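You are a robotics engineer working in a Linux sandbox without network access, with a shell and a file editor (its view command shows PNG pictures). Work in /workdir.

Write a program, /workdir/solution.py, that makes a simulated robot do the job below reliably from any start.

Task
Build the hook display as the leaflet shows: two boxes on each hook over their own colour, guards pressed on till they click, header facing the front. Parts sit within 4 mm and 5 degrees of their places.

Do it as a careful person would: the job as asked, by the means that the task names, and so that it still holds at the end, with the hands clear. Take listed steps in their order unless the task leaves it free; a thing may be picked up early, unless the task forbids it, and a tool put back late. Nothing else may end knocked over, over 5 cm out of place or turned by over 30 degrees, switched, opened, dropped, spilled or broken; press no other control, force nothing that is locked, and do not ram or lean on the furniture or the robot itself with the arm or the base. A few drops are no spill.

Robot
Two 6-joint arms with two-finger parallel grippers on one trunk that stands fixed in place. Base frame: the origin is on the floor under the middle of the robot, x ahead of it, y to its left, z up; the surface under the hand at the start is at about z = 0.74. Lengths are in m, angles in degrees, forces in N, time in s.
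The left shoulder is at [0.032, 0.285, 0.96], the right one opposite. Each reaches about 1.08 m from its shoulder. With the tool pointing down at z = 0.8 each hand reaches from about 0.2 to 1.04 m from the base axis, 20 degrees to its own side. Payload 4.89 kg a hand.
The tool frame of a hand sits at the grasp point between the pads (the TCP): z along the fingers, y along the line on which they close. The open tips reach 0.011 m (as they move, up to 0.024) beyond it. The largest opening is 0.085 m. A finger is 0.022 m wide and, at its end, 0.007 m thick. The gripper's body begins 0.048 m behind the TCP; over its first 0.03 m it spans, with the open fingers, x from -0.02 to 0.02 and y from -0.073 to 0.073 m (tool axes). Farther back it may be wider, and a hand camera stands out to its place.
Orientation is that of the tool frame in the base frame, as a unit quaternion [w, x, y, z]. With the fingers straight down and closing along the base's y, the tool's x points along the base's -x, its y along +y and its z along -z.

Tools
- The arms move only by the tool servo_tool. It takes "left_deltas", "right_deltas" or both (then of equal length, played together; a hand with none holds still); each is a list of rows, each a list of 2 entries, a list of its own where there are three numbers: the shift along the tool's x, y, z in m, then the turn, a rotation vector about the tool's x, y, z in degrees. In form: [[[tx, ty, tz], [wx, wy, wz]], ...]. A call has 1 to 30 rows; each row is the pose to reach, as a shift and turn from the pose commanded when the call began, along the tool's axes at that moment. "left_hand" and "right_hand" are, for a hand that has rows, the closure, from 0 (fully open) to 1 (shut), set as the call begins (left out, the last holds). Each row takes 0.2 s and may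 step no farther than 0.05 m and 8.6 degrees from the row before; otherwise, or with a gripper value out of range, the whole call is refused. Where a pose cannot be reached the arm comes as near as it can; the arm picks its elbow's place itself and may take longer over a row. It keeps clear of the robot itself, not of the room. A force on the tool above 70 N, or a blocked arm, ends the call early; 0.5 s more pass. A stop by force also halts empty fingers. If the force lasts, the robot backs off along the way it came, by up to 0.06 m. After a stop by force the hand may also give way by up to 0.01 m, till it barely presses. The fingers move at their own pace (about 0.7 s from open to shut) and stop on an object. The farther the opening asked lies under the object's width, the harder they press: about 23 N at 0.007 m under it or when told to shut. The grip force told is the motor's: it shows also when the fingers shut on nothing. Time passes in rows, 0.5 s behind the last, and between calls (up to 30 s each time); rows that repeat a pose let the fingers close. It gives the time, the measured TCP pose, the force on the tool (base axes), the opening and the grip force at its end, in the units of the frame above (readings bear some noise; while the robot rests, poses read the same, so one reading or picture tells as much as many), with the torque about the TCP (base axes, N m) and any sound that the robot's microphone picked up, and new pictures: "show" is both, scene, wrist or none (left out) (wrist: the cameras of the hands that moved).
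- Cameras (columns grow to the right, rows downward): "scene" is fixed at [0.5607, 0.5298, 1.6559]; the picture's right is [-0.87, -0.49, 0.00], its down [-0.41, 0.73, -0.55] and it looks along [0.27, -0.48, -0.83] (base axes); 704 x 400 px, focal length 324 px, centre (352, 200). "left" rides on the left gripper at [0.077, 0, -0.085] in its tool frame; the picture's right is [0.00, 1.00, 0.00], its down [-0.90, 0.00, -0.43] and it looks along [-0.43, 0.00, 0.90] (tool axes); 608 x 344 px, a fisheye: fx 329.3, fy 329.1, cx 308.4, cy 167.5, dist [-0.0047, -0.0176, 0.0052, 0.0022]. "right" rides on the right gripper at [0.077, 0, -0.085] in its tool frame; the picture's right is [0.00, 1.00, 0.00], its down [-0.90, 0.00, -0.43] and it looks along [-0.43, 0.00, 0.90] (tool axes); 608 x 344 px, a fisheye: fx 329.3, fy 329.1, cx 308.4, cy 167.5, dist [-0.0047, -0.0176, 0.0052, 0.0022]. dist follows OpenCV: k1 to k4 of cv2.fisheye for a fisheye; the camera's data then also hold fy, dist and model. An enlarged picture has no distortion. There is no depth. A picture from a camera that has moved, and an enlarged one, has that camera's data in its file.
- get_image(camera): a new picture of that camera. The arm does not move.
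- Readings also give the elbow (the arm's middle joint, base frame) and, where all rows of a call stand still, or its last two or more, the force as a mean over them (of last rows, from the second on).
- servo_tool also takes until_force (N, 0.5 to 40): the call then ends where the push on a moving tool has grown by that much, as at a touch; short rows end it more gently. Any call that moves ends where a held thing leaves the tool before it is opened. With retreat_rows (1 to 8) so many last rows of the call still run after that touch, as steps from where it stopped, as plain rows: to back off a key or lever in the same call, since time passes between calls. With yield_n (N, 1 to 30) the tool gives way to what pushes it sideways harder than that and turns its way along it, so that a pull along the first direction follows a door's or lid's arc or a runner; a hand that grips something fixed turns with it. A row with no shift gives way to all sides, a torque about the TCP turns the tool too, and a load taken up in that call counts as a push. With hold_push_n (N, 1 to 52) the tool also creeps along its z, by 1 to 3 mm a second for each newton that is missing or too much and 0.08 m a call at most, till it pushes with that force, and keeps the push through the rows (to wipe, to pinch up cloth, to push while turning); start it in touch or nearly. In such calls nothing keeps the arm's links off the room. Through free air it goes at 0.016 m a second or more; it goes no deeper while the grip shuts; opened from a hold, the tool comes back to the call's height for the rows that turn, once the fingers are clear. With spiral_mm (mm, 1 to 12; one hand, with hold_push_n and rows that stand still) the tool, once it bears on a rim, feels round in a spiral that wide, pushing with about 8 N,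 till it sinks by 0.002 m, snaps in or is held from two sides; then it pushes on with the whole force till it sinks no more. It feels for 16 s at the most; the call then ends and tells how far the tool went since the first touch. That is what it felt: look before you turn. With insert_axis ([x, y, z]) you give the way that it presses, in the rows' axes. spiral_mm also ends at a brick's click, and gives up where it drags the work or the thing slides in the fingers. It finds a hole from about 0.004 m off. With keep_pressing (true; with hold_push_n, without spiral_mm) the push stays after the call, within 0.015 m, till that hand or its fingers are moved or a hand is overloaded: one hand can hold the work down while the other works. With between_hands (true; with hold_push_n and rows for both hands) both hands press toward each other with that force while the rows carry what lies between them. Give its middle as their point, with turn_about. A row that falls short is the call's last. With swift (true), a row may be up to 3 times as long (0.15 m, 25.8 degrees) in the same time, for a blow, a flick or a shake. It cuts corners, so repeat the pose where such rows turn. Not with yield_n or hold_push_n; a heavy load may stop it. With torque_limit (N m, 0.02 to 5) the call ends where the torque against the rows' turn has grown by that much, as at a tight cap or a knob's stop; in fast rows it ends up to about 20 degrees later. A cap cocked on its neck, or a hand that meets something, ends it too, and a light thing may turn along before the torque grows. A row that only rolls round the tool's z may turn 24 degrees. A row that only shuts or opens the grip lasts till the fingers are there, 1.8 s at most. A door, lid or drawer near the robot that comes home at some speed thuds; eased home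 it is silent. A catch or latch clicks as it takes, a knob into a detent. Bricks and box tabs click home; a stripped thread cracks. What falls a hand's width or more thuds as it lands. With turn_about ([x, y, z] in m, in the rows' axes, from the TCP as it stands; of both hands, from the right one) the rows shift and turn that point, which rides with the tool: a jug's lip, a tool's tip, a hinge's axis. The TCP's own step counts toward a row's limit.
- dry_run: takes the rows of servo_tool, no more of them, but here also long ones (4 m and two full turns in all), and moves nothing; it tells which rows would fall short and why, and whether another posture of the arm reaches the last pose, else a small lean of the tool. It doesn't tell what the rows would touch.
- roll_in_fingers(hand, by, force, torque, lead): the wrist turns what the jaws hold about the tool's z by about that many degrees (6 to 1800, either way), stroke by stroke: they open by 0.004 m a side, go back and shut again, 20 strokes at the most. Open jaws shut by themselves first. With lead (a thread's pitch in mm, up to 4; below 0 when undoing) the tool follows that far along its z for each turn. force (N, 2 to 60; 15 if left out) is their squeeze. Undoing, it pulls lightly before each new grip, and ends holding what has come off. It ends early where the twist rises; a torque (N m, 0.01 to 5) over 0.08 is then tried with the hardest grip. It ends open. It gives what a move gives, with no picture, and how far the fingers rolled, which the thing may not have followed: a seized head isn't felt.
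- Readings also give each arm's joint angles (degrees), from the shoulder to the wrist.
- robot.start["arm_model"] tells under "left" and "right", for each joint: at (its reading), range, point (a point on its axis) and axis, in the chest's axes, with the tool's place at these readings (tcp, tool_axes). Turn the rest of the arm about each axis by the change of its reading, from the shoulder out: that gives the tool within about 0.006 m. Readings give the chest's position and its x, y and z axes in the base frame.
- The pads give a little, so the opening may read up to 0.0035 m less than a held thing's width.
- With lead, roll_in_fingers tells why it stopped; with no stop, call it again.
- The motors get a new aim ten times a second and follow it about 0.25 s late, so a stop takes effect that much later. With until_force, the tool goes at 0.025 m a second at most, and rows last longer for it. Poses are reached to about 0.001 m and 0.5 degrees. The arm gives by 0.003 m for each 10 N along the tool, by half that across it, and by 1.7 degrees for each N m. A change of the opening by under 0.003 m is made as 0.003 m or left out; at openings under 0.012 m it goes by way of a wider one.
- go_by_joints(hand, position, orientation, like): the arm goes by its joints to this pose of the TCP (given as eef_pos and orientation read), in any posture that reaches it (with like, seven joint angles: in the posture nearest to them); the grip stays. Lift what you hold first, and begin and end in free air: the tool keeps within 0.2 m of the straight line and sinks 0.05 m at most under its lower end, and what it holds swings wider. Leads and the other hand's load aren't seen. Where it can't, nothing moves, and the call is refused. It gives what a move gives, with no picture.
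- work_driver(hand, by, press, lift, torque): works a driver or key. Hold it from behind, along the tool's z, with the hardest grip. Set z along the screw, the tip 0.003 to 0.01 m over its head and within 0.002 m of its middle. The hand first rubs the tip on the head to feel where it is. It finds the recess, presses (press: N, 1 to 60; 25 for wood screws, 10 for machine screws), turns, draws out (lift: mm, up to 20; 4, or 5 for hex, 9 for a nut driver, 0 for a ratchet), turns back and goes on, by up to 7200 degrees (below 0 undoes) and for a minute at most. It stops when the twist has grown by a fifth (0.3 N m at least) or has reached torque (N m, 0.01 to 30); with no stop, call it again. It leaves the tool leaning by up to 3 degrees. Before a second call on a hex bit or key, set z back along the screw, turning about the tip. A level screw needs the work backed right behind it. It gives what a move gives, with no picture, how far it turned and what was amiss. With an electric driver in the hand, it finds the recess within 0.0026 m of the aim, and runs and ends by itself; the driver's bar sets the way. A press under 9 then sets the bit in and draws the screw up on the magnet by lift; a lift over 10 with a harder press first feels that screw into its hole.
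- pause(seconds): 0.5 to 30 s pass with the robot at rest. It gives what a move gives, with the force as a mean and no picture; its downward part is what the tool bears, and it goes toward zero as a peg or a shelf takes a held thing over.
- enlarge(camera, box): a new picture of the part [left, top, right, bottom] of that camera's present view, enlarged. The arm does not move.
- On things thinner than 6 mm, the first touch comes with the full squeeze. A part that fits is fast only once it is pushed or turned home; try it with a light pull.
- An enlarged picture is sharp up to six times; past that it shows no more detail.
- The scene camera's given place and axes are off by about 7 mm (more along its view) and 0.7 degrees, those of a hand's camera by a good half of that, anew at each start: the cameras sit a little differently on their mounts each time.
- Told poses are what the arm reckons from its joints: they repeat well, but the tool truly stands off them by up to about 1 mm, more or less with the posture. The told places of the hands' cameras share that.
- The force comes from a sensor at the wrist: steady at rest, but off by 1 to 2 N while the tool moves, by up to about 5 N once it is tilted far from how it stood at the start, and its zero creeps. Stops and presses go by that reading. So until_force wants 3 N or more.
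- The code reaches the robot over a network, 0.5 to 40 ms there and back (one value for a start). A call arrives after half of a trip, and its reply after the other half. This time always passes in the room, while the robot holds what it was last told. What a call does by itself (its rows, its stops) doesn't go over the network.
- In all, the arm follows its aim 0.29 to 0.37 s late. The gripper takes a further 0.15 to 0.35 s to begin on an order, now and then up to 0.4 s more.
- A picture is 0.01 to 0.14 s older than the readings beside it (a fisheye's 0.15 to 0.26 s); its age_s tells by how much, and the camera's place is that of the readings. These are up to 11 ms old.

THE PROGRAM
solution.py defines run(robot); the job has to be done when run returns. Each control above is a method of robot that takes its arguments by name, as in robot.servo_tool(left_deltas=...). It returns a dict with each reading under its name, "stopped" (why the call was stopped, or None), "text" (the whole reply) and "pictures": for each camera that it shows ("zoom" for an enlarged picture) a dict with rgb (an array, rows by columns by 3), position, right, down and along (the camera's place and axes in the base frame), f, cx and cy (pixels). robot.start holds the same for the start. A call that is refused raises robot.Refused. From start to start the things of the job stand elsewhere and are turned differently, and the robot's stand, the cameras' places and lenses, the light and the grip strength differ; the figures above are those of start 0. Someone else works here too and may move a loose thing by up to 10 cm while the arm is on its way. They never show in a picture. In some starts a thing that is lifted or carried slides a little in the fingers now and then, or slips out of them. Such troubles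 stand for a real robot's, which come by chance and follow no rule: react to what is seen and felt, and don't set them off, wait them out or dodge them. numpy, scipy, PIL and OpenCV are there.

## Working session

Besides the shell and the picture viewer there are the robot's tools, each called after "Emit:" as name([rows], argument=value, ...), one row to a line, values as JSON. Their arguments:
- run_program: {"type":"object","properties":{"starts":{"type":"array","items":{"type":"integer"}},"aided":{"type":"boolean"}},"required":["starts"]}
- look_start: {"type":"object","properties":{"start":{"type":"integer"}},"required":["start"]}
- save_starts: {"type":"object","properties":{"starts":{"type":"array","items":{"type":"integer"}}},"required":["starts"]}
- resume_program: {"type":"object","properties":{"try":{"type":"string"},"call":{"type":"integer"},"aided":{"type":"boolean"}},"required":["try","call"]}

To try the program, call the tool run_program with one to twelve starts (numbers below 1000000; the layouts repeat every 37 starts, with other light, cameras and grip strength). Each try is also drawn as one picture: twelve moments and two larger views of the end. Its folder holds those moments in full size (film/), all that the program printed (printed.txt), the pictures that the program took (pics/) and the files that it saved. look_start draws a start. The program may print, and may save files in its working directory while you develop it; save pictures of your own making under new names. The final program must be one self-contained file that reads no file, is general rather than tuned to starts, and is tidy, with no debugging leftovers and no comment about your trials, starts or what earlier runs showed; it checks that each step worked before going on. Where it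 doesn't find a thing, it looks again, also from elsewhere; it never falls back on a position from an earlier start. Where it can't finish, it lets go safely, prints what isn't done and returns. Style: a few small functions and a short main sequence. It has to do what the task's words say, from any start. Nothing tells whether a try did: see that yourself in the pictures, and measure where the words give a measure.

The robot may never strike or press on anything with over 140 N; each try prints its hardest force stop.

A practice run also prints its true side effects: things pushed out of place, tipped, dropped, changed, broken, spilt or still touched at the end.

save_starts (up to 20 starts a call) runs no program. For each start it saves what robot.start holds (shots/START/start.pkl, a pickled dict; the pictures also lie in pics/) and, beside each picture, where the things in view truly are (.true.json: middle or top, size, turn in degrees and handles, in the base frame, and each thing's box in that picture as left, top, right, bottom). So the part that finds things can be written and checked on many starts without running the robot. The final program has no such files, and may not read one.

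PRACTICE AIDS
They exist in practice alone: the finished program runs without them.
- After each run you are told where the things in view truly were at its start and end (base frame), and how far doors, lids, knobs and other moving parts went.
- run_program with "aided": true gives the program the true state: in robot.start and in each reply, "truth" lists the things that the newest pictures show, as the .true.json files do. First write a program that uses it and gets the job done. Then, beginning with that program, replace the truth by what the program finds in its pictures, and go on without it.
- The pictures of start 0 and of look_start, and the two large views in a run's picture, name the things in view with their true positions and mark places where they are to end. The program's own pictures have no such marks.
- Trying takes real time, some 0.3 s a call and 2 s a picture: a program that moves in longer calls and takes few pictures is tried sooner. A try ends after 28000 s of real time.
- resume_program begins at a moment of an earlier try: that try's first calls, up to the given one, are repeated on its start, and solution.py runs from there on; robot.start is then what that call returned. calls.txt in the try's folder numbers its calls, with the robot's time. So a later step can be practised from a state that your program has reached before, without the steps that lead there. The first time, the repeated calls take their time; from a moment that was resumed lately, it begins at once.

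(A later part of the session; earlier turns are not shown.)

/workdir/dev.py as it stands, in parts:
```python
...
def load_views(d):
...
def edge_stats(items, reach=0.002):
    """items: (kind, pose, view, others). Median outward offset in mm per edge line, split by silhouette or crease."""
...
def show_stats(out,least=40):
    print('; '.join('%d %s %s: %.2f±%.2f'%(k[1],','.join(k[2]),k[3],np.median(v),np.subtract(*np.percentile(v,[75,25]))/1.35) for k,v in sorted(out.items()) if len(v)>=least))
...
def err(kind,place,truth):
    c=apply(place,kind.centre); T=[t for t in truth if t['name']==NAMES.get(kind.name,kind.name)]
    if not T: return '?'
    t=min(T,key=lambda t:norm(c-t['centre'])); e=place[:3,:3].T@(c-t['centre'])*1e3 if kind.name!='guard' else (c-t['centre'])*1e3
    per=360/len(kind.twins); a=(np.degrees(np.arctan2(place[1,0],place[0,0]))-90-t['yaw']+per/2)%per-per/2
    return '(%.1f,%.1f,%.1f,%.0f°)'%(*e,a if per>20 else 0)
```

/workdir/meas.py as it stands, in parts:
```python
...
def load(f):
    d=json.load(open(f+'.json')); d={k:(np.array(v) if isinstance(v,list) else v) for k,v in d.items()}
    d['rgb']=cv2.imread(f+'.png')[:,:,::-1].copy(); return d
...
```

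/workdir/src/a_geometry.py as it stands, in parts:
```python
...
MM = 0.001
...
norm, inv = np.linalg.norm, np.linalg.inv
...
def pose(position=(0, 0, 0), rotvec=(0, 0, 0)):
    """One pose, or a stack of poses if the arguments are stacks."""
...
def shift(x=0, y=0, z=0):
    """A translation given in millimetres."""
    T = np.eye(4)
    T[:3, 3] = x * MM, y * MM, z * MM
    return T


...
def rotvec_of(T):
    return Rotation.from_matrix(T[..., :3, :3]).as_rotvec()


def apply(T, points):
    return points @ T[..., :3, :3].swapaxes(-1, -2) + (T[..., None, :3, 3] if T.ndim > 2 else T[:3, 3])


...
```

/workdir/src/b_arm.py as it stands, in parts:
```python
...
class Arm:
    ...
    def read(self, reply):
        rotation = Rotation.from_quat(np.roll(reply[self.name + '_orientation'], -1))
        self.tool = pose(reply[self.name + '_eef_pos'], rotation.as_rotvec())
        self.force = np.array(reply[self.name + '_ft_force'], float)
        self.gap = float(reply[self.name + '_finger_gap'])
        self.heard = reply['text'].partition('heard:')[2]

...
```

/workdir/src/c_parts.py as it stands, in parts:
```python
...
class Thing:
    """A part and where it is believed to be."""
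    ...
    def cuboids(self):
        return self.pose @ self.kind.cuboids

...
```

```bash
cd /workdir && cat dev.py exp.py /tmp/t.py; ls; ls runs | head -80
```

```text
import pickle, glob, json, time, sys
for f in sorted(glob.glob('/workdir/src/[a-e]_*.py')): exec(compile(open(f).read(), f, 'exec'))
np.set_printoptions(precision=2, suppress=True, linewidth=170)
class FakeArm:
    def __init__(s, name): s.name=name; s.mount_error=np.zeros(6)
NONE=np.zeros((0,4,4))
def load_views(d):
    arms={n:FakeArm(n) for n in ('left','right')}; V=[]; truth={}
    for p in pickle.load(open(d+'/views.pkl','rb')):
        v=View(p,arms[p['arm']],p['bodies']); v.rgb=p['rgb']; V.append(v)
    s=int(d.split('start')[-1])%37
    for c in ('scene','left','right'):
        for t in json.load(open(f'/workdir/shots/{s}/pics/000_{c}.true.json'))['things']: truth[(t['name'],tuple(t['centre']))]=t
    for p in pickle.load(open(d+'/views.pkl','rb')):
        for t in p['truth'] or []: truth[(t['name'],tuple(t['centre']))]=t
    return list(arms.values()),V,list(truth.values())
def draw(view, things, others=NONE, scale=1, crop=None):
    im=cv2.resize(view.rgb,None,fx=scale,fy=scale,interpolation=cv2.INTER_CUBIC)
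    for t in things:
        oth=np.concatenate([others]+[o.cuboids() for o in things if o is not t])
        s=visible_samples(t.kind,t.pose,view,oth)
        if not len(s): continue
        for e in (0,):
            a=view.project(apply(t.pose,t.kind.points[s]-0.0008*t.kind.tangents[s]))[0]; b=view.project(apply(t.pose,t.kind.points[s]+0.0008*t.kind.tangents[s]))[0]
            for p,q in zip(a,b): cv2.line(im,tuple((((p+.5)*scale-.5)*16).astype(int).tolist()),tuple((((q+.5)*scale-.5)*16).astype(int).tolist()),(255,0,255),1,cv2.LINE_AA,4)
    if crop is not None:
        c=(view.project(crop[0][None])[0][0]*scale).astype(int); h=crop[1]
        im=np.pad(im,((2000,2000),(2000,2000),(0,0)))[c[1]+2000-h:c[1]+2000+h,c[0]+2000-h:c[0]+2000+h]
    return im
def sheet(ims,cols,out='/workdir/v/m.png',scale=1):
    ims=list(ims)
    while len(ims)%cols: ims.append(np.zeros_like(ims[0]))
    m=np.vstack([np.hstack(ims[i:i+cols]) for i in range(0,len(ims),cols)])
    cv2.imwrite(out,cv2.resize(m,None,fx=scale,fy=scale,interpolation=cv2.INTER_AREA)[:,:,::-1])
def edge_stats(items, reach=0.002):
    """items: (kind, pose, view, others). Median outward offset in mm per edge line, split by silhouette or crease."""
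    out={}
    for kind,place,v,oth in items:
        m=matches(kind,place,v,oth,reach)
        if m is None: continue
        _,pts,pix,w=m; uv,sc=v.project(apply(place,pts)); eye=apply(inv(place),v.camera()[:3,3])
        for p,a,b,ww,s in zip(pts,pix,uv,w,sc):
            i=np.argmin(norm(kind.points-p,axis=1)); t=kind.tangents[i]; n=kind.normals[i]; ax=np.argmax(abs(t))
            d=n.sum(0) if kind.part[i]>=0 else abs(np.cross(t,n[0]))
            o=v.project(apply(place,(p+1e-3*unit(d))[None]))[0][0]-b; g=o@unit(ww)*s*1e3
            if abs(g)<0.5: continue
            sil=((eye-p)@n[0]>0)!=((eye-p)@n[1]>0)
            key=(kind.name,int(kind.part[i]),tuple('-' if k==ax else '%g'%round(p[k]*1e3,1) for k in range(3)),'sil' if sil else 'in')
            out.setdefault(key,[]).append((a-b)@unit(ww)*s*1e3/g)
    return out
def show_stats(out,least=40):
    print('; '.join('%d %s %s: %.2f±%.2f'%(k[1],','.join(k[2]),k[3],np.median(v),np.subtract(*np.percentile(v,[75,25]))/1.35) for k,v in sorted(out.items()) if len(v)>=least))
NAMES={'teal box':'lens wipes box','yellow box':'shoe wipes box','red box':'stain wipes box','panel':'peg panel','hook':'display hook','guard':'tip guard','header':'header sign','foot':'display foot'}
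def err(kind,place,truth):
    c=apply(place,kind.centre); T=[t for t in truth if t['name']==NAMES.get(kind.name,kind.name)]
    if not T: return '?'
    t=min(T,key=lambda t:norm(c-t['centre'])); e=place[:3,:3].T@(c-t['centre'])*1e3 if kind.name!='guard' else (c-t['centre'])*1e3
    per=360/len(kind.twins); a=(np.degrees(np.arctan2(place[1,0],place[0,0]))-90-t['yaw']+per/2)%per-per/2
    return '(%.1f,%.1f,%.1f,%.0f°)'%(*e,a if per>20 else 0)
import pickle
def viewpoints(target, distance, tilts):
    for azimuth, tilt, roll in itertools.product(range(-180, 180, 20), tilts, (0, 180)):
        yield (pose(target) @ turn(Z, azimuth) @ turn(Y, -tilt) @ POINT_DOWN @ turn(Z, roll)
               @ pose(-distance * Z) @ turn(Y, 15) @ inv(CAMERA))
def run(robot):
    L, R = Arm(robot, 'left'), Arm(robot, 'right')
    data = []
    room = np.array([block(500, 1500, -1500, 1500, 600, 945), block(1050, 1500, -400, 600, 600, 1060)])
    def go(arm, T, obs):
        other = L if arm is R else R
        way = arm.route(arm.aim, T, 0.0, np.concatenate([obs, other.body()]))
        if way is None: print('no route'); return False
        s = arm.follow(way + way[-1:], gap=0.0)
        if s: print('stopped', s)
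        return True
    def shot(arm, box):
        r = robot.enlarge(camera=arm.name, box=box)
        p = dict(r['pictures']['zoom']); p.update(arm=arm.name, tool=arm.tool, bodies=np.concatenate([L.body(), R.body()]), truth=r.get('truth'))
        data.append(p)
    def at(target, distance, azimuth, tilt, roll=0):
        return (pose(target) @ turn(Z, azimuth) @ turn(Y, -tilt) @ POINT_DOWN @ turn(Z, roll) @ pose(-distance * Z) @ turn(Y, 15) @ inv(CAMERA))
    go(L, L.home, room)
    go(R, at([0.85, -0.12, 0.74], 0.45, 10, 25), room); shot(R, [64, 0, 544, 260])
    truth = [t for t in (data[-1]['truth'] or []) + robot.start['truth'] if t['name'] == 'display foot']
    F = np.array(truth[0]['centre'][:2] + [0.74]) if truth else np.array([0.895, -0.1, 0.74])
    for arm, off, az, tilt in ((R, (0.0, -0.2), 50, 30), (R, (0.05, -0.22), -25, 35), (L, (0.0, 0.2), -10, 20), (L, (0.02, 0.2), -65, 32), (L, (0.04, 0.22), 25, 35)):
        if arm is L and len(data) == 3: go(R, R.home, room)
        if go(arm, at(F + [*off, 0], 0.45, az, tilt), room): shot(arm, [64, 0, 544, 260])
    room2 = np.array([block(500, 1500, -1500, 1500, 600, 845), block(1050, 1500, -400, 600, 600, 1060), pose(F) @ block(100, 400, -600, 0, 0, 190)])
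    for arm in (L, R):
        for az, tilt, roll in ((-25 * arm.side, 35, 0), (-60 * arm.side, 35, 0), (-40 * arm.side, 15, 180)):
            if go(arm, at(F + [-0.058, 0, 0.016], 0.24, az, tilt, roll), room2): shot(arm, [104, 0, 504, 260])
        go(arm, arm.home, room2)
    pickle.dump(data, open('views.pkl', 'wb'))
    print(len(data), [d['rgb'].shape for d in data[::6]])
exec(open('/workdir/dev.py').read())
for d in sorted(glob.glob('/workdir/runs/013_*'))[:int(sys.argv[1])]:
    arms,V,truth=load_views(d); t0=time.time(); out=[]
    r=find(FOOT,spots_in(pose(TABLE*Z),700,1000,-300,150,8),V[:1],NONE,yaws=(-10,-5,0,5,10),least=.3)
    foot=Thing(FOOT,r[0][0]); out.append('foot %.2f %s'%(r[0][1],err(FOOT,foot.pose,truth)))
    calibrate(arms,foot,V,NONE); things=[foot]; S=V[:6]
    oth=lambda: np.concatenate([t.cuboids() for t in things])
    sp=spots_in(foot.pose,-200,330,-560,560)
    for kind,n,kw in [(LEAFLET,1,dict(yaws=(-6,0,6),least=.2)),(HOLDER,1,{}),(REST,1,{}),(HEADER,1,{})]+[(k,2,{}) for k in BOXES.values()]+[(GUARD,3,{})]:
        t1=time.time()
        r=find(kind,sp if kind is not LEAFLET else spots_in(foot.pose,180,400,-200,400,8),S,oth(),n,**{'least':.3,**kw})
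        out.append('%s[%.1fs] '%(kind.name,time.time()-t1)+' '.join('%.2f%s'%(q,err(kind,p,truth)) for p,q in r))
        things+=[Thing(kind,p) for p,q in r]
        if kind is HOLDER:
            p,q=fit(PANEL,r[0][0]@shift(z=6),S,oth(),freedom(2,3,1,1,2,2),r[0][0]); things.append(Thing(PANEL,p)); out.append('panel %.2f%s'%(q,err(PANEL,p,truth)))
    print(d[-7:],'%.0fs'%(time.time()-t0),'; '.join(out))
    pickle.dump(([a.mount_error for a in arms],[(t.kind.name,t.pose) for t in things]),open(d+'/fit.pkl','wb'))
sheet([draw(V[i],things,scale=1.3) for i in (1,2,4,5)],2)
dev.py
exp.py
lib0.py
meas.py
mont.py
pics
runs
shots
solution.py
src
start0
v
002_start0
003_start7
004_start5
005_start5
006_start5
007_start5
008_start10
008_start12
008_start18
009_start0
009_start1
009_start10
009_start12
009_start18
009_start2
009_start3
009_start5
010_start5
011_start5
012_start5
013_start1
013_start11
013_start14
013_start15
013_start16
013_start17
013_start19
013_start4
013_start8
013_start9
```

View /workdir/start0/pics/000_scene.png

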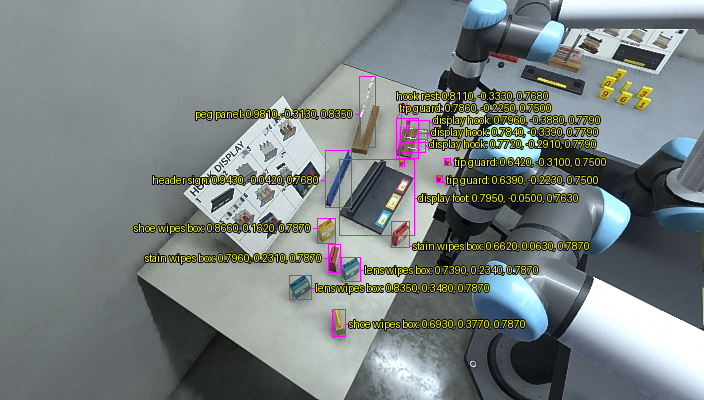

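View /workdir/v/m.png

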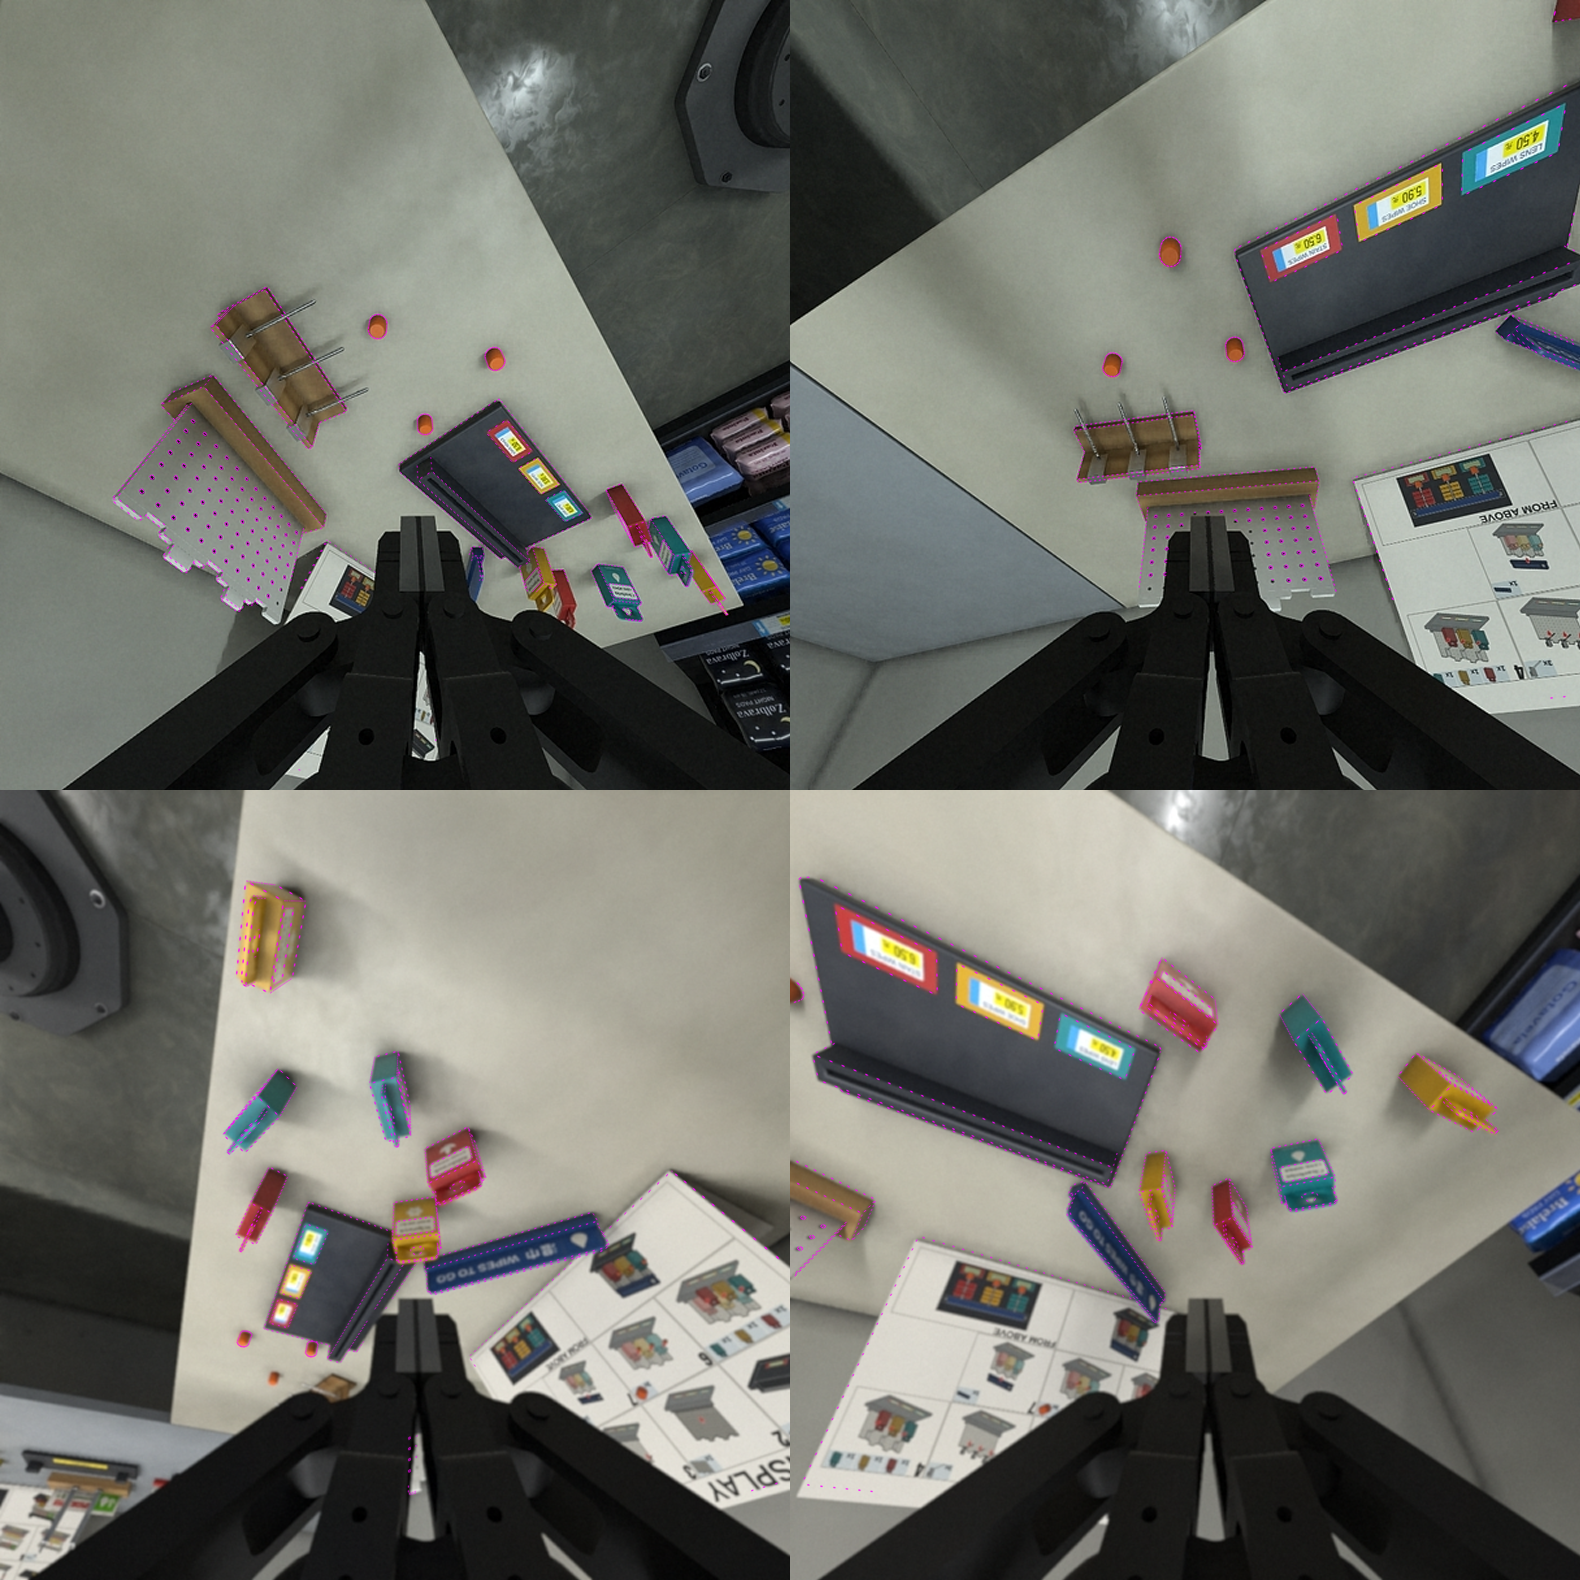

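```bash
cd /workdir && ls runs/013_start9 runs/012_start5 runs/012_start5/pics | head -60; cat shots/0/pics/000_scene.true.json | head -c 3500; echo; cat runs/013_start9/printed.txt | head; ls v | head -50
```

```text
runs/012_start5:
calls.txt
film
film.png
pics
printed.txt
solution.py

runs/012_start5/pics:
144_zoom.json
144_zoom.png
145_left.json
145_left.png
163_zoom.json
163_zoom.png
166_zoom.json
166_zoom.png
171_zoom.json
171_zoom.png

runs/013_start9:
calls.txt
film
film.png
fit.pkl
pics
printed.txt
solution.py
views.pkl
{"time_s": 0.0, "things": [{"name": "peg panel", "centre": [0.981, -0.313, 0.835], "size": [0.228, 0.006, 0.179], "yaw": -74.0, "tilt": 0, "foot_top_z": [0.746, 0.925], "box": [359, 76, 375, 147]}, {"name": "header sign", "centre": [0.943, -0.042, 0.768], "size": [0.22, 0.018, 0.056], "yaw": 101.0, "tilt": 0, "foot_top_z": [0.74, 0.796], "box": [325, 150, 351, 207]}, {"name": "display hook", "centre": [0.772, -0.291, 0.779], "size": [0.02, 0.039, 0.091], "yaw": -76.0, "tilt": 91, "foot_top_z": [0.759, 0.799], "box": [401, 139, 425, 152]}, {"name": "lens wipes box", "centre": [0.739, 0.234, 0.787], "size": [0.05, 0.022, 0.094], "yaw": -117.0, "tilt": 0, "foot_top_z": [0.74, 0.834], "box": [341, 257, 360, 281]}, {"name": "lens wipes box", "centre": [0.835, 0.348, 0.787], "size": [0.05, 0.022, 0.094], "yaw": -113.0, "tilt": 0, "foot_top_z": [0.74, 0.834], "box": [289, 275, 311, 299]}, {"name": "display hook", "centre": [0.784, -0.339, 0.779], "size": [0.02, 0.039, 0.091], "yaw": -76.0, "tilt": 91, "foot_top_z": [0.759, 0.799], "box": [403, 129, 427, 142]}, {"name": "shoe wipes box", "centre": [0.693, 0.377, 0.787], "size": [0.05, 0.022, 0.094], "yaw": -45.0, "tilt": 0, "foot_top_z": [0.74, 0.834], "box": [332, 309, 345, 336]}, {"name": "shoe wipes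 box", "centre": [0.866, 0.162, 0.787], "size": [0.05, 0.022, 0.094], "yaw": -113.0, "tilt": 0, "foot_top_z": [0.74, 0.834], "box": [317, 218, 335, 243]}, {"name": "display hook", "centre": [0.796, -0.388, 0.779], "size": [0.02, 0.039, 0.091], "yaw": -76.0, "tilt": 91, "foot_top_z": [0.759, 0.799], "box": [406, 120, 429, 133]}, {"name": "stain wipes box", "centre": [0.662, 0.063, 0.787], "size": [0.05, 0.022, 0.094], "yaw": -107.0, "tilt": 0, "foot_top_z": [0.74, 0.834], "box": [391, 221, 409, 247]}, {"name": "stain wipes box", "centre": [0.796, 0.231, 0.787], "size": [0.05, 0.022, 0.094], "yaw": -73.0, "tilt": 0, "foot_top_z": [0.74, 0.834], "box": [328, 244, 340, 272]}, {"name": "tip guard", "centre": [0.639, -0.223, 0.75], "size": [0.018, 0.018, 0.02], "yaw": -139.0, "tilt": 0, "foot_top_z": [0.74, 0.76], "box": [436, 175, 442, 182]}, {"name": "tip guard", "centre": [0.786, -0.225, 0.75], "size": [0.018, 0.018, 0.02], "yaw": -112.0, "tilt": 0, "foot_top_z": [0.74, 0.76], "box": [399, 159, 404, 166]}, {"name": "tip guard", "centre": [0.642, -0.31, 0.75], "size": [0.018, 0.018, 0.02], "yaw": -122.0, "tilt": 0, "foot_top_z": [0.74, 0.76], "box": [444, 158, 450, 165]}, {"name": "display foot", "centre": [0.795, -0.05, 0.763], "size": [0.256, 0.156, 0.046], "yaw": -90.0, "tilt": 0, "foot_top_z": [0.74, 0.786], "box": [339, 159, 414, 235]}, {"name": "hook rest", "centre": [0.811, -0.333, 0.768], "size": [0.15, 0.058, 0.056], "yaw": -76.0, "tilt": 0, "foot_top_z": [0.74, 0.796], "box": [396, 118, 418, 158]}]}
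12 [(608, 608, 3), (608, 608, 3)]
a.png
b.png
g.png
m.png
m2.png
```

```bash
cd /workdir && ls runs/012_start5/film runs/011_start5/pics runs/010_start5/pics runs/006_start5/pics runs/005_start5/pics; cat runs/012_start5/solution.py | tail -90
```

```text
runs/005_start5/pics:
000_left.json
000_left.png
000_right.json
000_right.png
000_scene.json
000_scene.png
006_right.json
006_right.png
008_right.json
008_right.png
012_right.json
012_right.png
014_right.json
014_right.png
018_right.json
018_right.png
019_scene.json
019_scene.png
023_right.json
023_right.png
026_right.json
026_right.png
028_right.json
028_right.png
030_right.json
030_right.png
033_right.json
033_right.png
035_left.json
035_left.png
036_zoom.json
036_zoom.png

runs/006_start5/pics:
080_right.json
080_right.png
085_left.json
085_left.png
090_left.json
090_left.png
093_left.json
093_left.png
096_left.json
096_left.png
100_left.json
100_left.png
104_left.json
104_left.png
109_left.json
109_left.png
112_left.json
112_left.png
115_left.json
115_left.png
119_left.json
119_left.png
124_right.json
124_right.png
129_right.json
129_right.png
131_right.json
131_right.png
134_zoom.json
134_zoom.png
139_right.json
139_right.png

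runs/010_start5/pics:
000_left.json
000_left.png
000_right.json
000_right.png
000_scene.json
000_scene.png
006_zoom.json
006_zoom.png
009_zoom.json
009_zoom.png
011_zoom.json
011_zoom.png
013_zoom.json
013_zoom.png
017_zoom.json
017_zoom.png
019_zoom.json
019_zoom.png
021_zoom.json
021_zoom.png
024_zoom.json
024_zoom.png
025_left.json
025_left.png

runs/011_start5/pics:
000_left.json
000_left.png
000_right.json
000_right.png
000_scene.json
000_scene.png
062_zoom.json
062_zoom.png
067_right.json
067_right.png
071_right.json
071_right.png
073_zoom.json
073_zoom.png
088_zoom.json
088_zoom.png
092_zoom.json
092_zoom.png
098_right.json
098_right.png
102_right.json
102_right.png
104_zoom.json
104_zoom.png
120_zoom.json
120_zoom.png
123_zoom.json
123_zoom.png

runs/012_start5/film:
00_0s.png
01_20s.png
02_32s.png
03_50s.png
04_68s.png
05_80s.png
06_98s.png
07_109s.png
08_131s.png
09_155s.png
10_175s.png
11_197s.png
DOWN = np.diag([-1.0, 1.0, -1.0])
SIDE = {'left': 1, 'right': -1}

def rot(axis, deg):
    return Rot.from_rotvec(np.asarray(axis, float) * np.radians(deg)).as_matrix()

def tool(yaw=0, lean=0, side=0, roll=0):
    return rot(Z, yaw) @ rot(X, side) @ rot(Y, -lean) @ DOWN @ rot(Z, roll)

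def ik(hand, p, R):
    s = SIDE[hand]
    w = np.asarray(p) - 0.242 * R[:, 2] - [0.06, 0.42 * s, 0.96]
    d = np.hypot(w[0], w[1])
    if d < 0.2: return None, -1
    psi = np.arctan2(w[1], w[0]) + s * np.arcsin(0.134 / d)
    A = rot(Z, np.degrees(psi))
    w, Ra = A.T @ w, A.T @ R
    z = Ra[:, 2]
    q6 = np.arccos(-s * z[1]); phi = np.arctan2(-z[0], -z[2])
    u, v = w[0] - 0.1 * np.cos(phi), w[2] + 0.1 * np.sin(phi)
    r = np.hypot(u, v)
    c = np.clip((r * r - 0.425 ** 2 - 0.392 ** 2) / (2 * 0.425 * 0.392), -1, 1)
    q4 = np.arccos(c)
    q2 = np.arctan2(u, v) - np.arctan2(0.392 * np.sin(q4), 0.425 + 0.392 * c)
    x = (rot(Y, np.degrees(phi)) @ rot(s * X, np.degrees(q6))).T @ Ra[:, 0]
    q7 = np.arctan2(x[2], -x[0])
    return np.degrees([-s * psi, q2, 0, q4, q2 + q4 - phi, q6, q7]), 0.817 - r

class Arm:
    def __init__(self, robot, name):
        self.robot, self.name = robot, name
        self.note(robot.start)
    def note(self, r):
        n = self.name
        self.r = r
        self.p = np.array(r[n + '_eef_pos'], float)
        self.R = Rot.from_quat(r[n + '_orientation'], scalar_first=True).as_matrix()
        self.f = np.array(r[n + '_ft_force'], float)
        self.t = np.array(r[n + '_wrist_torque'], float)
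        self.gap = r[n + '_finger_gap']
        return r
    def row(self, p, R):
        return [(self.R.T @ (p - self.p)).tolist(), Rot.from_matrix(self.R.T @ R).as_rotvec(degrees=True).tolist()]
    def servo(self, poses, grip=None, **kw):
        kw[self.name + '_deltas'] = [self.row(*q) for q in poses]
        if grip is not None: kw[self.name + '_hand'] = float(np.clip(1 - grip / 0.085, 0, 1))
        return self.note(self.robot.servo_tool(**kw))
    def move(self, p=None, R=None, step=0.04, grip=None, hold=1, **kw):
        p = self.p if p is None else np.asarray(p, float); R = self.R if R is None else R
        while True:
            rv = Rot.from_matrix(self.R.T @ R).as_rotvec(degrees=True)
            n = max(1, int(np.ceil(max(np.linalg.norm(p - self.p) / step, np.linalg.norm(rv) / 7))))
            poses = [(self.p + (p - self.p) * k / n, self.R @ Rot.from_rotvec(rv * k / n, degrees=True).as_matrix()) for k in range(1, n + 1)]
            poses += [poses[-1]] * hold
            r = self.servo(poses[:30], grip, **kw)
            if len(poses) <= 30 or r['stopped']: break
        if r['stopped']: print('STOP', r['stopped'])
        return r
    def grip(self, g):
        return self.servo([(self.p, self.R)], g)
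    def look(self, target, dist, R):
        along = R @ np.array([-0.43, 0, 0.903])
        return self.move(np.asarray(target) - dist * along - R @ np.array([0.077, 0, -0.085]), R)
    def pic(self, box=None):
        if box is None: return self.robot.get_image(camera=self.name)['pictures'][self.name]
        return self.robot.enlarge(camera=self.name, box=box)['pictures']['zoom']
    def say(self, s=''):
        print(s, self.name, 'p', self.p, 'f', self.f, 't', self.t, 'gap', self.gap, 'gf', self.r[self.name + '_grasp_force'], 'q', self.r[self.name + '_joint angles'])
def tail(r): return r['text'].split('chest axes')[1][55:].strip()[:200], [(k, r[k]) for k in r if 'sound' in k]
def run(robot):
    L, R = Arm(robot, 'left'), Arm(robot, 'right')
    print(list(robot.start))
    z = [[0,0,0],[0,0,0]]
    for i in range(6):
        R.note(robot.servo_tool(right_deltas=[[[0.002*(-1)**i,0,0],[0,0,0]]])); print(R.p, R.r['right_orientation'])
    R.move([0.7, -0.2, 0.95], tool(0,0)); R.look([0.837,-0.05,0.93], 0.25, tool(90, 64.5)); R.say()
    L.move([0.7, 0.25, 1.0])
    o = np.array([0.922, 0.211, 0.74]); A = rot(Z, 32); T = tool(-58, 25); g = np.array([0, 0.03, 0.052])
    L.move(o + A @ g + 0.1 * Z, T, grip=0.03); L.move(o + A @ g, step=0.015); L.grip(0); L.say('grip'); L.move(L.p + 0.25 * Z); L.say('up')
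    o = np.array([0.837, -0.05, 0.921]); T = tool(-91, 25)
    L.move(o + g + 0.04 * Z, T); L.move(o + g + 0.02 * Z, T); L.say('over'); R.pic([208, 68, 408, 268]); L.pic()
    for i in range(16, -8, -2):
        r = L.servo([(o + g + i * 0.001 * Z, T)] * 2); print(i, L.p - o - g, L.f, tail(r))
        if L.f[2] > 12: break
    for i in range(3):
        L.note(robot.servo_tool(left_deltas=[z, z])); print(L.p - o - g, L.f)
    R.pic([208, 68, 408, 268])
    L.grip(0.03); L.move(L.p + 0.07 * Z); R.pic([208, 68, 408, 268])
    R.move([0.6, -0.25, 1.0], tool(0, 0))
    L.move([0.65, 0.1, 1.05]); L.look([0.837,-0.05,0.9], 0.3, tool(0, 45)); L.pic([158, 18, 458, 318])
```

View /workdir/runs/012_start5/pics/171_zoom.png

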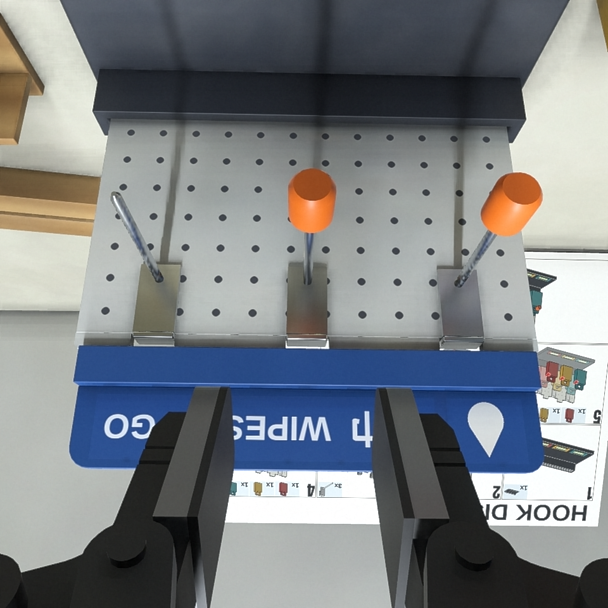

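```bash
cd /workdir && cat > /tmp/t2.py <<'EOF'
exec(open('/workdir/dev.py').read())
for s in (1,9):
    P=pickle.load(open(f'runs/013_start{s}/views.pkl','rb'))
    st=pickle.load(open(f'shots/{s}/start.pkl','rb'))
    for n in ('left','right'): print(n,{k:v for k,v in st['pictures'][n].items() if k in('f','cx','cy','fy')})
    for i in (0,3,6,9): print(P[i]['arm'],{k:v for k,v in P[i].items() if k in('f','cx','cy')})
KINDS={k.name:k for k in [FOOT,PANEL,HOOK,GUARD,HEADER,HOLDER,REST,LEAFLET,*BOXES.values()]}
items={}
for d in sorted(glob.glob('/workdir/runs/013_*')):
    arms,V,truth=load_views(d); me,th=pickle.load(open(d+'/fit.pkl','rb'))
    for a,m in zip(arms,me): a.mount_error=m
    things=[Thing(KINDS[n],p) for n,p in th]
    rest=[t for t in things if t.kind is REST][0]
    oth=lambda t: np.concatenate([o.cuboids() for o in things if o is not t])
    hooks=[Thing(HOOK,rest.pose@shift(11,y,59)) for y in (-50,0,50)]; things+=hooks
    out=[]
    for h in hooks:
        q0=quality(HOOK,h.pose,V[:6],oth(h))
        p,q=fit(HOOK,h.pose,V[:6],oth(h),freedom(1.5,3,1,1,1.5,2),rest.pose); e=inv(h.pose)@p; h.pose=p
        out.append('%.2f->%.2f %s %s %s'%(q0,q,e[:3,3]*1e3,np.degrees(rotvec_of(e)),err(HOOK,p,truth)))
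    print(d[-7:],'rest yaw %.0f'%np.degrees(np.arctan2(rest.pose[1,0],rest.pose[0,0])),' | '.join(out))
    for t in things:
        items.setdefault(t.kind.name.split()[-1],[]).extend((t.kind,t.pose,v,oth(t)) for v in V)
for k in ('rest','holder','header','panel','hook','guard'):
    print(k); show_stats(edge_stats(items[k]),60)
EOF
python3 /tmp/t2.py; sed -n 1,3p runs/010_start5/calls.txt; grep -n enlarge runs/011_start5/calls.txt | head -5; cat runs/011_start5/pics/088_zoom.json
```

```text
left {'f': 329.3, 'cx': 308.4, 'cy': 167.5, 'fy': 329.1}
right {'f': 329.3, 'cx': 308.4, 'cy': 167.5, 'fy': 329.1}
right {'f': 294.6, 'cx': 312.7, 'cy': 357.4}
left {'f': 294.6, 'cx': 312.7, 'cy': 357.4}
left {'f': 385.8, 'cx': 312.9, 'cy': 367.2}
right {'f': 385.8, 'cx': 312.9, 'cy': 367.2}
left {'f': 329.3, 'cx': 308.4, 'cy': 167.5, 'fy': 329.1}
right {'f': 329.3, 'cx': 308.4, 'cy': 167.5, 'fy': 329.1}
right {'f': 294.6, 'cx': 312.7, 'cy': 357.4}
left {'f': 294.6, 'cx': 312.7, 'cy': 357.4}
left {'f': 385.8, 'cx': 312.9, 'cy': 367.2}
right {'f': 385.8, 'cx': 312.9, 'cy': 367.2}
_start1 rest yaw 0 0.80->0.83 [ 0.44  0.05 -0.11] [-0.38  0.2  -0.89] (1.2,0.6,0.5,-0°) | 0.76->0.77 [0.04 0.27 0.86] [-0.71 -0.37 -0.47] (0.6,0.4,1.1,-0°) | 0.83->0.82 [0.22 0.15 0.42] [-0.42 -0.29 -0.31] (0.4,0.2,0.7,0°)
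start11 rest yaw -10 0.82->0.83 [0.13 0.07 0.17] [-0.36  0.28 -0.31] (-1.9,0.5,0.9,0°) | 0.81->0.82 [ 0.16 -0.1   0.52] [ 0.02 -0.02 -0.22] (-1.4,0.7,1.0,0°) | 0.79->0.81 [ 0.44 -0.1   0.29] [-0.27 -0.12 -0.56] (-1.6,0.1,0.7,-0°)
start14 rest yaw 12 0.75->0.80 [-0.21  0.95  1.65] [-0.78 -1.17 -0.09] (-0.1,0.4,1.4,-0°) | 0.76->0.77 [-0.09  0.5   1.43] [-0.27 -0.81 -0.44] (-0.1,1.4,1.4,-1°) | 0.72->0.78 [0.23 0.38 1.57] [ 0.59 -1.2  -0.17] (0.1,1.4,1.3,-0°)
start15 rest yaw -12 0.80->0.81 [-0.16  0.18  0.37] [-0.25 -0.07 -0.35] (-0.7,0.7,0.8,-0°) | 0.79->0.81 [ 0.18 -0.03  0.41] [-0.2   0.22 -0.33] (-1.1,0.2,1.1,-0°) | 0.79->0.80 [ 0.53 -0.15  0.28] [-0.38  0.3  -0.51] (-0.4,0.2,1.0,-0°)
start16 rest yaw 2 0.79->0.81 [-0.03  0.55  0.23] [-0.12 -0.44 -0.08] (0.9,0.1,0.4,0°) | 0.75->0.77 [-0.17  0.13  1.23] [-0.15 -1.09 -0.33] (1.0,-0.2,1.0,-0°) | 0.82->0.80 [0.15 0.22 0.74] [-0.35 -0.47 -0.23] (0.2,-0.3,0.9,0°)
start17 rest yaw -14 0.81->0.82 [0.03 0.14 0.86] [-0.45 -0.13 -0.33] (1.3,1.8,1.3,0°) | 0.84->0.84 [ 0.02 -0.05  0.78] [ 0.13 -0.23 -0.23] (1.0,2.3,1.1,0°) | 0.80->0.80 [ 0.34 -0.09  0.53] [ 0.18 -0.02 -0.2 ] (1.1,1.8,1.0,0°)
start19 rest yaw -12 0.77->0.79 [ 0.19 -0.12  0.63] [-0.27 -0.34 -0.34] (-0.4,0.3,0.9,-1°) | 0.76->0.76 [ 0.25 -0.04  0.61] [-0.53 -0.4  -0.49] (-0.7,0.2,0.8,-1°) | 0.78->0.79 [ 0.19 -0.05  0.89] [-0.32 -0.78 -0.61] (-0.1,0.3,0.9,-1°)
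_start4 rest yaw 1 0.81->0.81 [-0.   -0.12  0.58] [-0.11 -0.38 -0.28] (1.1,0.7,0.8,-0°) | 0.82->0.83 [ 0.01 -0.02  0.73] [-0.4  -0.55 -0.45] (1.2,0.8,0.9,-0°) | 0.80->0.82 [ 0.4  -0.27  0.5 ] [-0.45 -0.45 -0.53] (0.5,0.6,0.7,-0°)
_start8 rest yaw -11 0.84->0.85 [-0.13 -0.17  0.45] [-0.3  -0.53 -0.4 ] (0.6,0.2,0.6,0°) | 0.80->0.80 [ 0.26 -0.11  0.24] [-0.6  -0.16 -0.52] (1.0,0.4,0.6,-0°) | 0.78->0.80 [ 0.23 -0.1   0.27] [-0.15 -0.26 -0.44] (1.1,0.7,0.6,0°)
_start9 rest yaw -16 0.82->0.82 [-0.14 -0.09 -0.01] [-0.56  0.04 -0.31] (0.5,0.5,0.5,-0°) | 0.81->0.82 [-0.55 -0.16  1.22] [-0.29 -0.28  0.03] (1.0,-0.4,1.5,0°) | 0.80->0.79 [-0.26 -0.34  1.08] [-0.04 -0.18 -0.03] (0.8,-0.5,1.5,0°)
rest
0 -,-75,0 sil: 0.03±0.40; 0 -,-75,8 in: 1.15±2.22; 0 -,-75,8 sil: -0.22±0.47; 0 -,75,0 sil: -0.45±0.58; 0 -,75,8 in: 1.09±1.99; 0 -,75,8 sil: 0.01±0.25; 0 -29,-,0 sil: -0.43±0.57; 0 -29,-,8 in: 2.20±1.89; 0 29,-,8 sil: -0.33±0.46; 1 14,-,56 sil: -0.13±0.46; 1 14,-75,- sil: -0.22±1.31; 1 14,75,- sil: -0.46±0.68; 1 8,-75,- sil: -0.38±0.38; 1 8,75,- in: 0.29±1.89; 1 8,75,- sil: -0.21±0.20
holder
0 -,-125,26 sil: -0.44±0.59; 0 -,125,0 sil: -0.62±0.50; 0 -,125,26 sil: 0.08±0.33; 0 -30,-,0 sil: -0.44±0.40; 0 -30,-125,- sil: -0.53±0.45; 0 30,-,0 sil: -0.40±0.77; 0 30,-,26 sil: 0.03±0.42; 0 30,125,- sil: -0.37±0.31
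header
0 -,110,0 sil: -0.67±0.63; 0 -9,-,0 sil: -0.68±0.73; 0 -9,110,- sil: -0.47±0.53; 0 9,-,0 sil: -0.30±0.54; 0 9,-,18 in: 1.35±2.17; 1 -2,-,56 sil: -0.67±0.61; 1 -2,-110,- sil: -0.41±0.73; 1 -2,110,- sil: -0.32±0.67; 1 2,-,56 sil: -0.31±0.52; 1 2,-110,- sil: -0.61±0.48; 1 2,110,- sil: -0.45±0.47
panel
-1 -3,-,107.6 in: -0.52±0.77; -1 -3,-,111.2 in: 0.53±0.60; -1 -3,-,125.6 in: -0.54±0.67; -1 -3,-,129.2 in: 0.31±0.49; -1 -3,-,143.6 in: -0.25±0.63; -1 -3,-,147.2 in: 0.34±0.34; -1 -3,-,35.6 in: 2.90±3.47; -1 -3,-,39.2 in: 0.64±0.85; -1 -3,-,53.6 in: -0.38±3.42; -1 -3,-,57.2 in: 0.85±0.82; -1 -3,-,71.6 in: -0.72±0.71; -1 -3,-,75.2 in: 0.66±0.68; -1 -3,-,89.6 in: -0.77±0.69; -1 -3,-,93.2 in: 0.49±0.66; -1 -3,-103.2,- in: -0.00±1.00; -1 -3,-11,- in: -0.07±0.64; -1 -3,-25.8,- in: 0.16±0.27; -1 -3,-29.4,- in: -0.13±0.71; -1 -3,-44.3,- in: 0.30±0.23; -1 -3,-47.9,- in: -0.02±0.71; -1 -3,-62.7,- in: 0.47±0.24; -1 -3,-66.3,- in: 0.01±0.90; -1 -3,-7.4,- in: 0.26±0.27; -1 -3,-81.1,- in: 0.37±0.27; -1 -3,-84.7,- in: -0.05±0.80; -1 -3,-99.6,- in: 0.51±0.35; -1 -3,103.2,- in: -0.43±0.55; -1 -3,11,- in: 0.04±0.33; -1 -3,25.8,- in: -0.26±0.64; -1 -3,29.4,- in: -0.04±0.37; -1 -3,44.3,- in: -0.29±0.88; -1 -3,47.9,- in: 0.01±0.46; -1 -3,62.7,- in: -0.53±0.93; -1 -3,66.3,- in: -0.21±0.49; -1 -3,7.4,- in: -0.21±0.72; -1 -3,81.1,- in: -0.72±1.02; -1 -3,84.7,- in: -0.44±0.54; -1 -3,99.6,- in: -0.75±0.89; -1 3,-,107.6 in: -0.37±0.62; -1 3,-,111.2 in: 0.37±0.56; -1 3,-,125.6 in: -0.42±0.47; -1 3,-,129.2 in: 0.17±0.44; -1 3,-,35.6 in: 0.02±3.56; -1 3,-,39.2 in: 0.87±1.17; -1 3,-,53.6 in: -0.68±0.90; -1 3,-,57.2 in: 0.87±0.97; -1 3,-,71.6 in: -0.67±0.74; -1 3,-,75.2 in: 0.57±0.79; -1 3,-,89.6 in: -0.70±0.65; -1 3,-,93.2 in: 0.36±0.74; 0 -3,-114,- sil: 0.00±0.66; 0 -3,114,- in: 0.10±0.80; 0 -3,114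,- sil: 0.13±0.43; 0 3,-,157 sil: 0.05±0.34; 0 3,-114,- sil: 0.03±0.55; 0 3,114,- sil: -0.32±0.59; 1 3,-,165 sil: 0.35±0.45; 2 3,-,165 sil: 0.57±0.67; 3 3,-,165 sil: 0.26±0.28; 5 3,-,179 sil: -0.08±0.45; 6 3,-,179 sil: -0.35±0.31
hook
0 -,10,-39 sil: -0.37±2.19; 0 -3.5,-10,- sil: 0.35±1.67; 0 -3.5,10,- sil: -1.45±1.64; 0 -6.5,-,-39 sil: -0.13±0.93; 0 -6.5,-10,- in: -0.23±0.52; 0 -6.5,-10,- sil: -0.01±0.40; 0 -6.5,10,- in: 0.17±0.68; 0 -6.5,10,- sil: 0.24±0.56; 1 -,-10,0 sil: -0.35±0.55; 1 -,10,-3 sil: -0.97±0.59; 1 -,10,0 sil: -0.33±0.38; 1 -6.5,-10,- sil: -0.22±0.53; 1 6.5,-,0 sil: -0.82±0.52; 1 6.5,10,- sil: -0.84±0.48; 2 6.5,10,- sil: -0.24±0.54; 3 -,-1.3,-28.8 sil: -0.57±0.80; 3 -,-1.9,-29.4 sil: -0.22±0.81; 3 -,-2.3,-30.1 sil: -0.27±0.79; 3 -,-2.3,-31.9 sil: -0.36±0.88; 3 -,-2.5,-31 sil: -0.50±0.62; 3 -,1.2,-33.2 sil: -0.45±0.75; 3 -,1.9,-32.6 sil: -0.57±0.69; 3 -,2.3,-30.1 sil: 0.03±0.37; 3 -,2.3,-31.9 sil: -0.57±0.72; 3 -,2.5,-31 sil: -0.50±0.71; 3 -84.5,-,-30 in: -0.24±0.90; 3 -84.5,-,-30.1 in: -0.16±0.88; 3 -84.5,-,-30.2 in: -0.17±1.06; 3 -84.5,-,-31.8 sil: -0.70±0.60; 3 -84.5,-,-31.9 sil: -0.68±0.68; 3 -84.5,-,-32 sil: -0.64±0.66; 3 -84.5,-0.9,- sil: -0.76±0.80; 3 -84.5,-1,- in: -0.28±1.17; 3 -84.5,-1,- sil: -0.95±0.66; 3 -84.5,0.9,- in: -0.27±1.20; 3 -84.5,1,- in: -0.34±1.12; 3 -84.5,1,- sil: -0.51±0.34
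guard
0 -,-6,20 sil: -0.08±0.59; 0 -,-6.8,20 sil: -0.08±0.51; 0 -,-7.7,0 sil: -0.98±0.44; 0 -,-7.7,17.5 sil: -0.47±0.39; 0 -,-8.7,0 sil: -0.89±0.51; 0 -,-8.7,17.5 sil: -0.40±0.42; 0 -,7.7,0 sil: -0.71±0.67; 0 -,7.7,17.5 sil: -0.27±0.27; 0 -,8.7,0 sil: -0.72±0.67; 0 -,8.7,17.5 sil: -0.17±0.27; 0 -5.8,-6.9,- sil: -0.50±0.27; 0 -6.8,-,0 sil: -0.86±0.54; 0 -6.8,-,17.5 sil: -0.45±0.35; 0 -7.8,-4.5,- sil: -0.53±0.24; 0 -7.8,4.5,- sil: -0.55±0.54; 0 -8.3,-,0 sil: -0.86±0.55; 0 -8.3,-,17.5 sil: -0.59±0.41; 0 -8.9,-,0 sil: -0.82±0.44; 0 -8.9,-,17.5 sil: -0.67±0.58; 0 -8.9,-1.6,- sil: -0.50±0.29; 0 -8.9,1.6,- sil: -0.43±0.51; 0 5.8,6.9,- sil: -0.39±0.34; 0 6.8,-,0 sil: -0.73±0.70; 0 6.8,-,17.5 sil: -0.46±0.40; 0 7.8,-4.5,- sil: -0.48±0.60; 0 7.8,4.5,- sil: -0.32±0.40; 0 8.3,-,0 sil: -0.75±0.85; 0 8.3,-,17.5 sil: -0.61±0.41; 0 8.9,-,17.5 sil: -0.55±0.38; 0 8.9,-1.6,- sil: -0.57±0.48; 0 8.9,1.6,- sil: -0.42±0.42
1 3.5 s servo_tool
2 9.5 s servo_tool
3 13.5 s servo_tool
49:49 82.1 s enlarge
58:58 93.7 s enlarge
71:71 106.2 s enlarge
74:74 110.1 s enlarge
84:84 124.5 s enlarge
{"position": [0.7846, 0.2451, 0.8877], "right": [1.0, 0.0006, -0.0022], "down": [0.0022, -0.0058, 1.0], "along": [0.0006, -1.0, -0.0058], "f": 936.6, "cx": 305.1, "cy": 302.4, "age_s": 0.258}
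```

```bash
cd /workdir && cat > /tmp/t3.py <<'EOF'
exec(open('/workdir/dev.py').read())
KINDS={k.name:k for k in [FOOT,PANEL,HOOK,GUARD,HEADER,HOLDER,REST,LEAFLET,*BOXES.values()]}
for d in sorted(glob.glob('/workdir/runs/013_*')):
    arms,V,truth=load_views(d); me,th=pickle.load(open(d+'/fit.pkl','rb'))
    for a,m in zip(arms,me): a.mount_error=m
    things=[Thing(KINDS[n],p) for n,p in th]; foot=things[0]
    allc=np.concatenate([t.cuboids() for t in things])
    sp=spots_in(foot.pose,-180,200,-500,500,20)
    o=d[-7:]
    for v in (V[1],V[4]):
        s=sp[v.sees(sp,allc)]; px=v.project(s)[0].astype(int); c=np.median(v.rgb[px[:,1],px[:,0]],0)
        o+=' | %s table %s r/g %.2f b/g %.2f'%(v.arm.name[0],c.astype(int),c[0]/c[1],c[2]/c[1])
    for kind in (HOLDER,):
        t=[t for t in things if t.kind is kind][0]; v=V[1]
        pts=apply(t.pose,np.array([(x,y,26) for x in (-20,20) for y in range(-100,101,20)])*MM); pts=pts[v.sees(pts,np.concatenate([o_.cuboids() for o_ in things if o_ is not t]))]
        px=v.project(pts)[0].astype(int); o+=' wood %s'%np.median(v.hsv[px[:,1],px[:,0]],0)
    print(o)
EOF
python3 /tmp/t3.py
```

```text
_start1 | r table [194 194 183] r/g 1.00 b/g 0.94 | l table [206 207 198] r/g 1.00 b/g 0.96 wood [32.28  0.45  0.54]
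start11 | r table [184 181 163] r/g 1.02 b/g 0.90 | l table [205 202 183] r/g 1.01 b/g 0.91 wood [32.69  0.5   0.56]
start14 | r table [216 217 209] r/g 1.00 b/g 0.96 | l table [199 204 201] r/g 0.98 b/g 0.99 wood [32.97  0.42  0.63]
start15 | r table [197 187 166] r/g 1.05 b/g 0.89 | l table [209 200 175] r/g 1.04 b/g 0.88 wood [31.11  0.51  0.56]
start16 | r table [161 164 149] r/g 0.98 b/g 0.91 | l table [156 158 140] r/g 0.99 b/g 0.89 wood [35.07  0.48  0.44]
start17 | r table [188 174 155] r/g 1.08 b/g 0.89 | l table [207 202 186] r/g 1.02 b/g 0.92 wood [29.65  0.52  0.53]
start19 | r table [186 204 205] r/g 0.91 b/g 1.00 | l table [188 188 186] r/g 1.00 b/g 0.99 wood [38.79  0.34  0.56]
_start4 | r table [184 194 186] r/g 0.95 b/g 0.96 | l table [196 198 183] r/g 0.99 b/g 0.92 wood [35.82  0.4   0.5 ]
_start8 | r table [184 176 159] r/g 1.05 b/g 0.90 | l table [155 155 141] r/g 1.00 b/g 0.91 wood [30.21  0.5   0.52]
_start9 | r table [153 160 147] r/g 0.96 b/g 0.92 | l table [190 187 172] r/g 1.02 b/g 0.92 wood [36.27  0.45  0.42]
```

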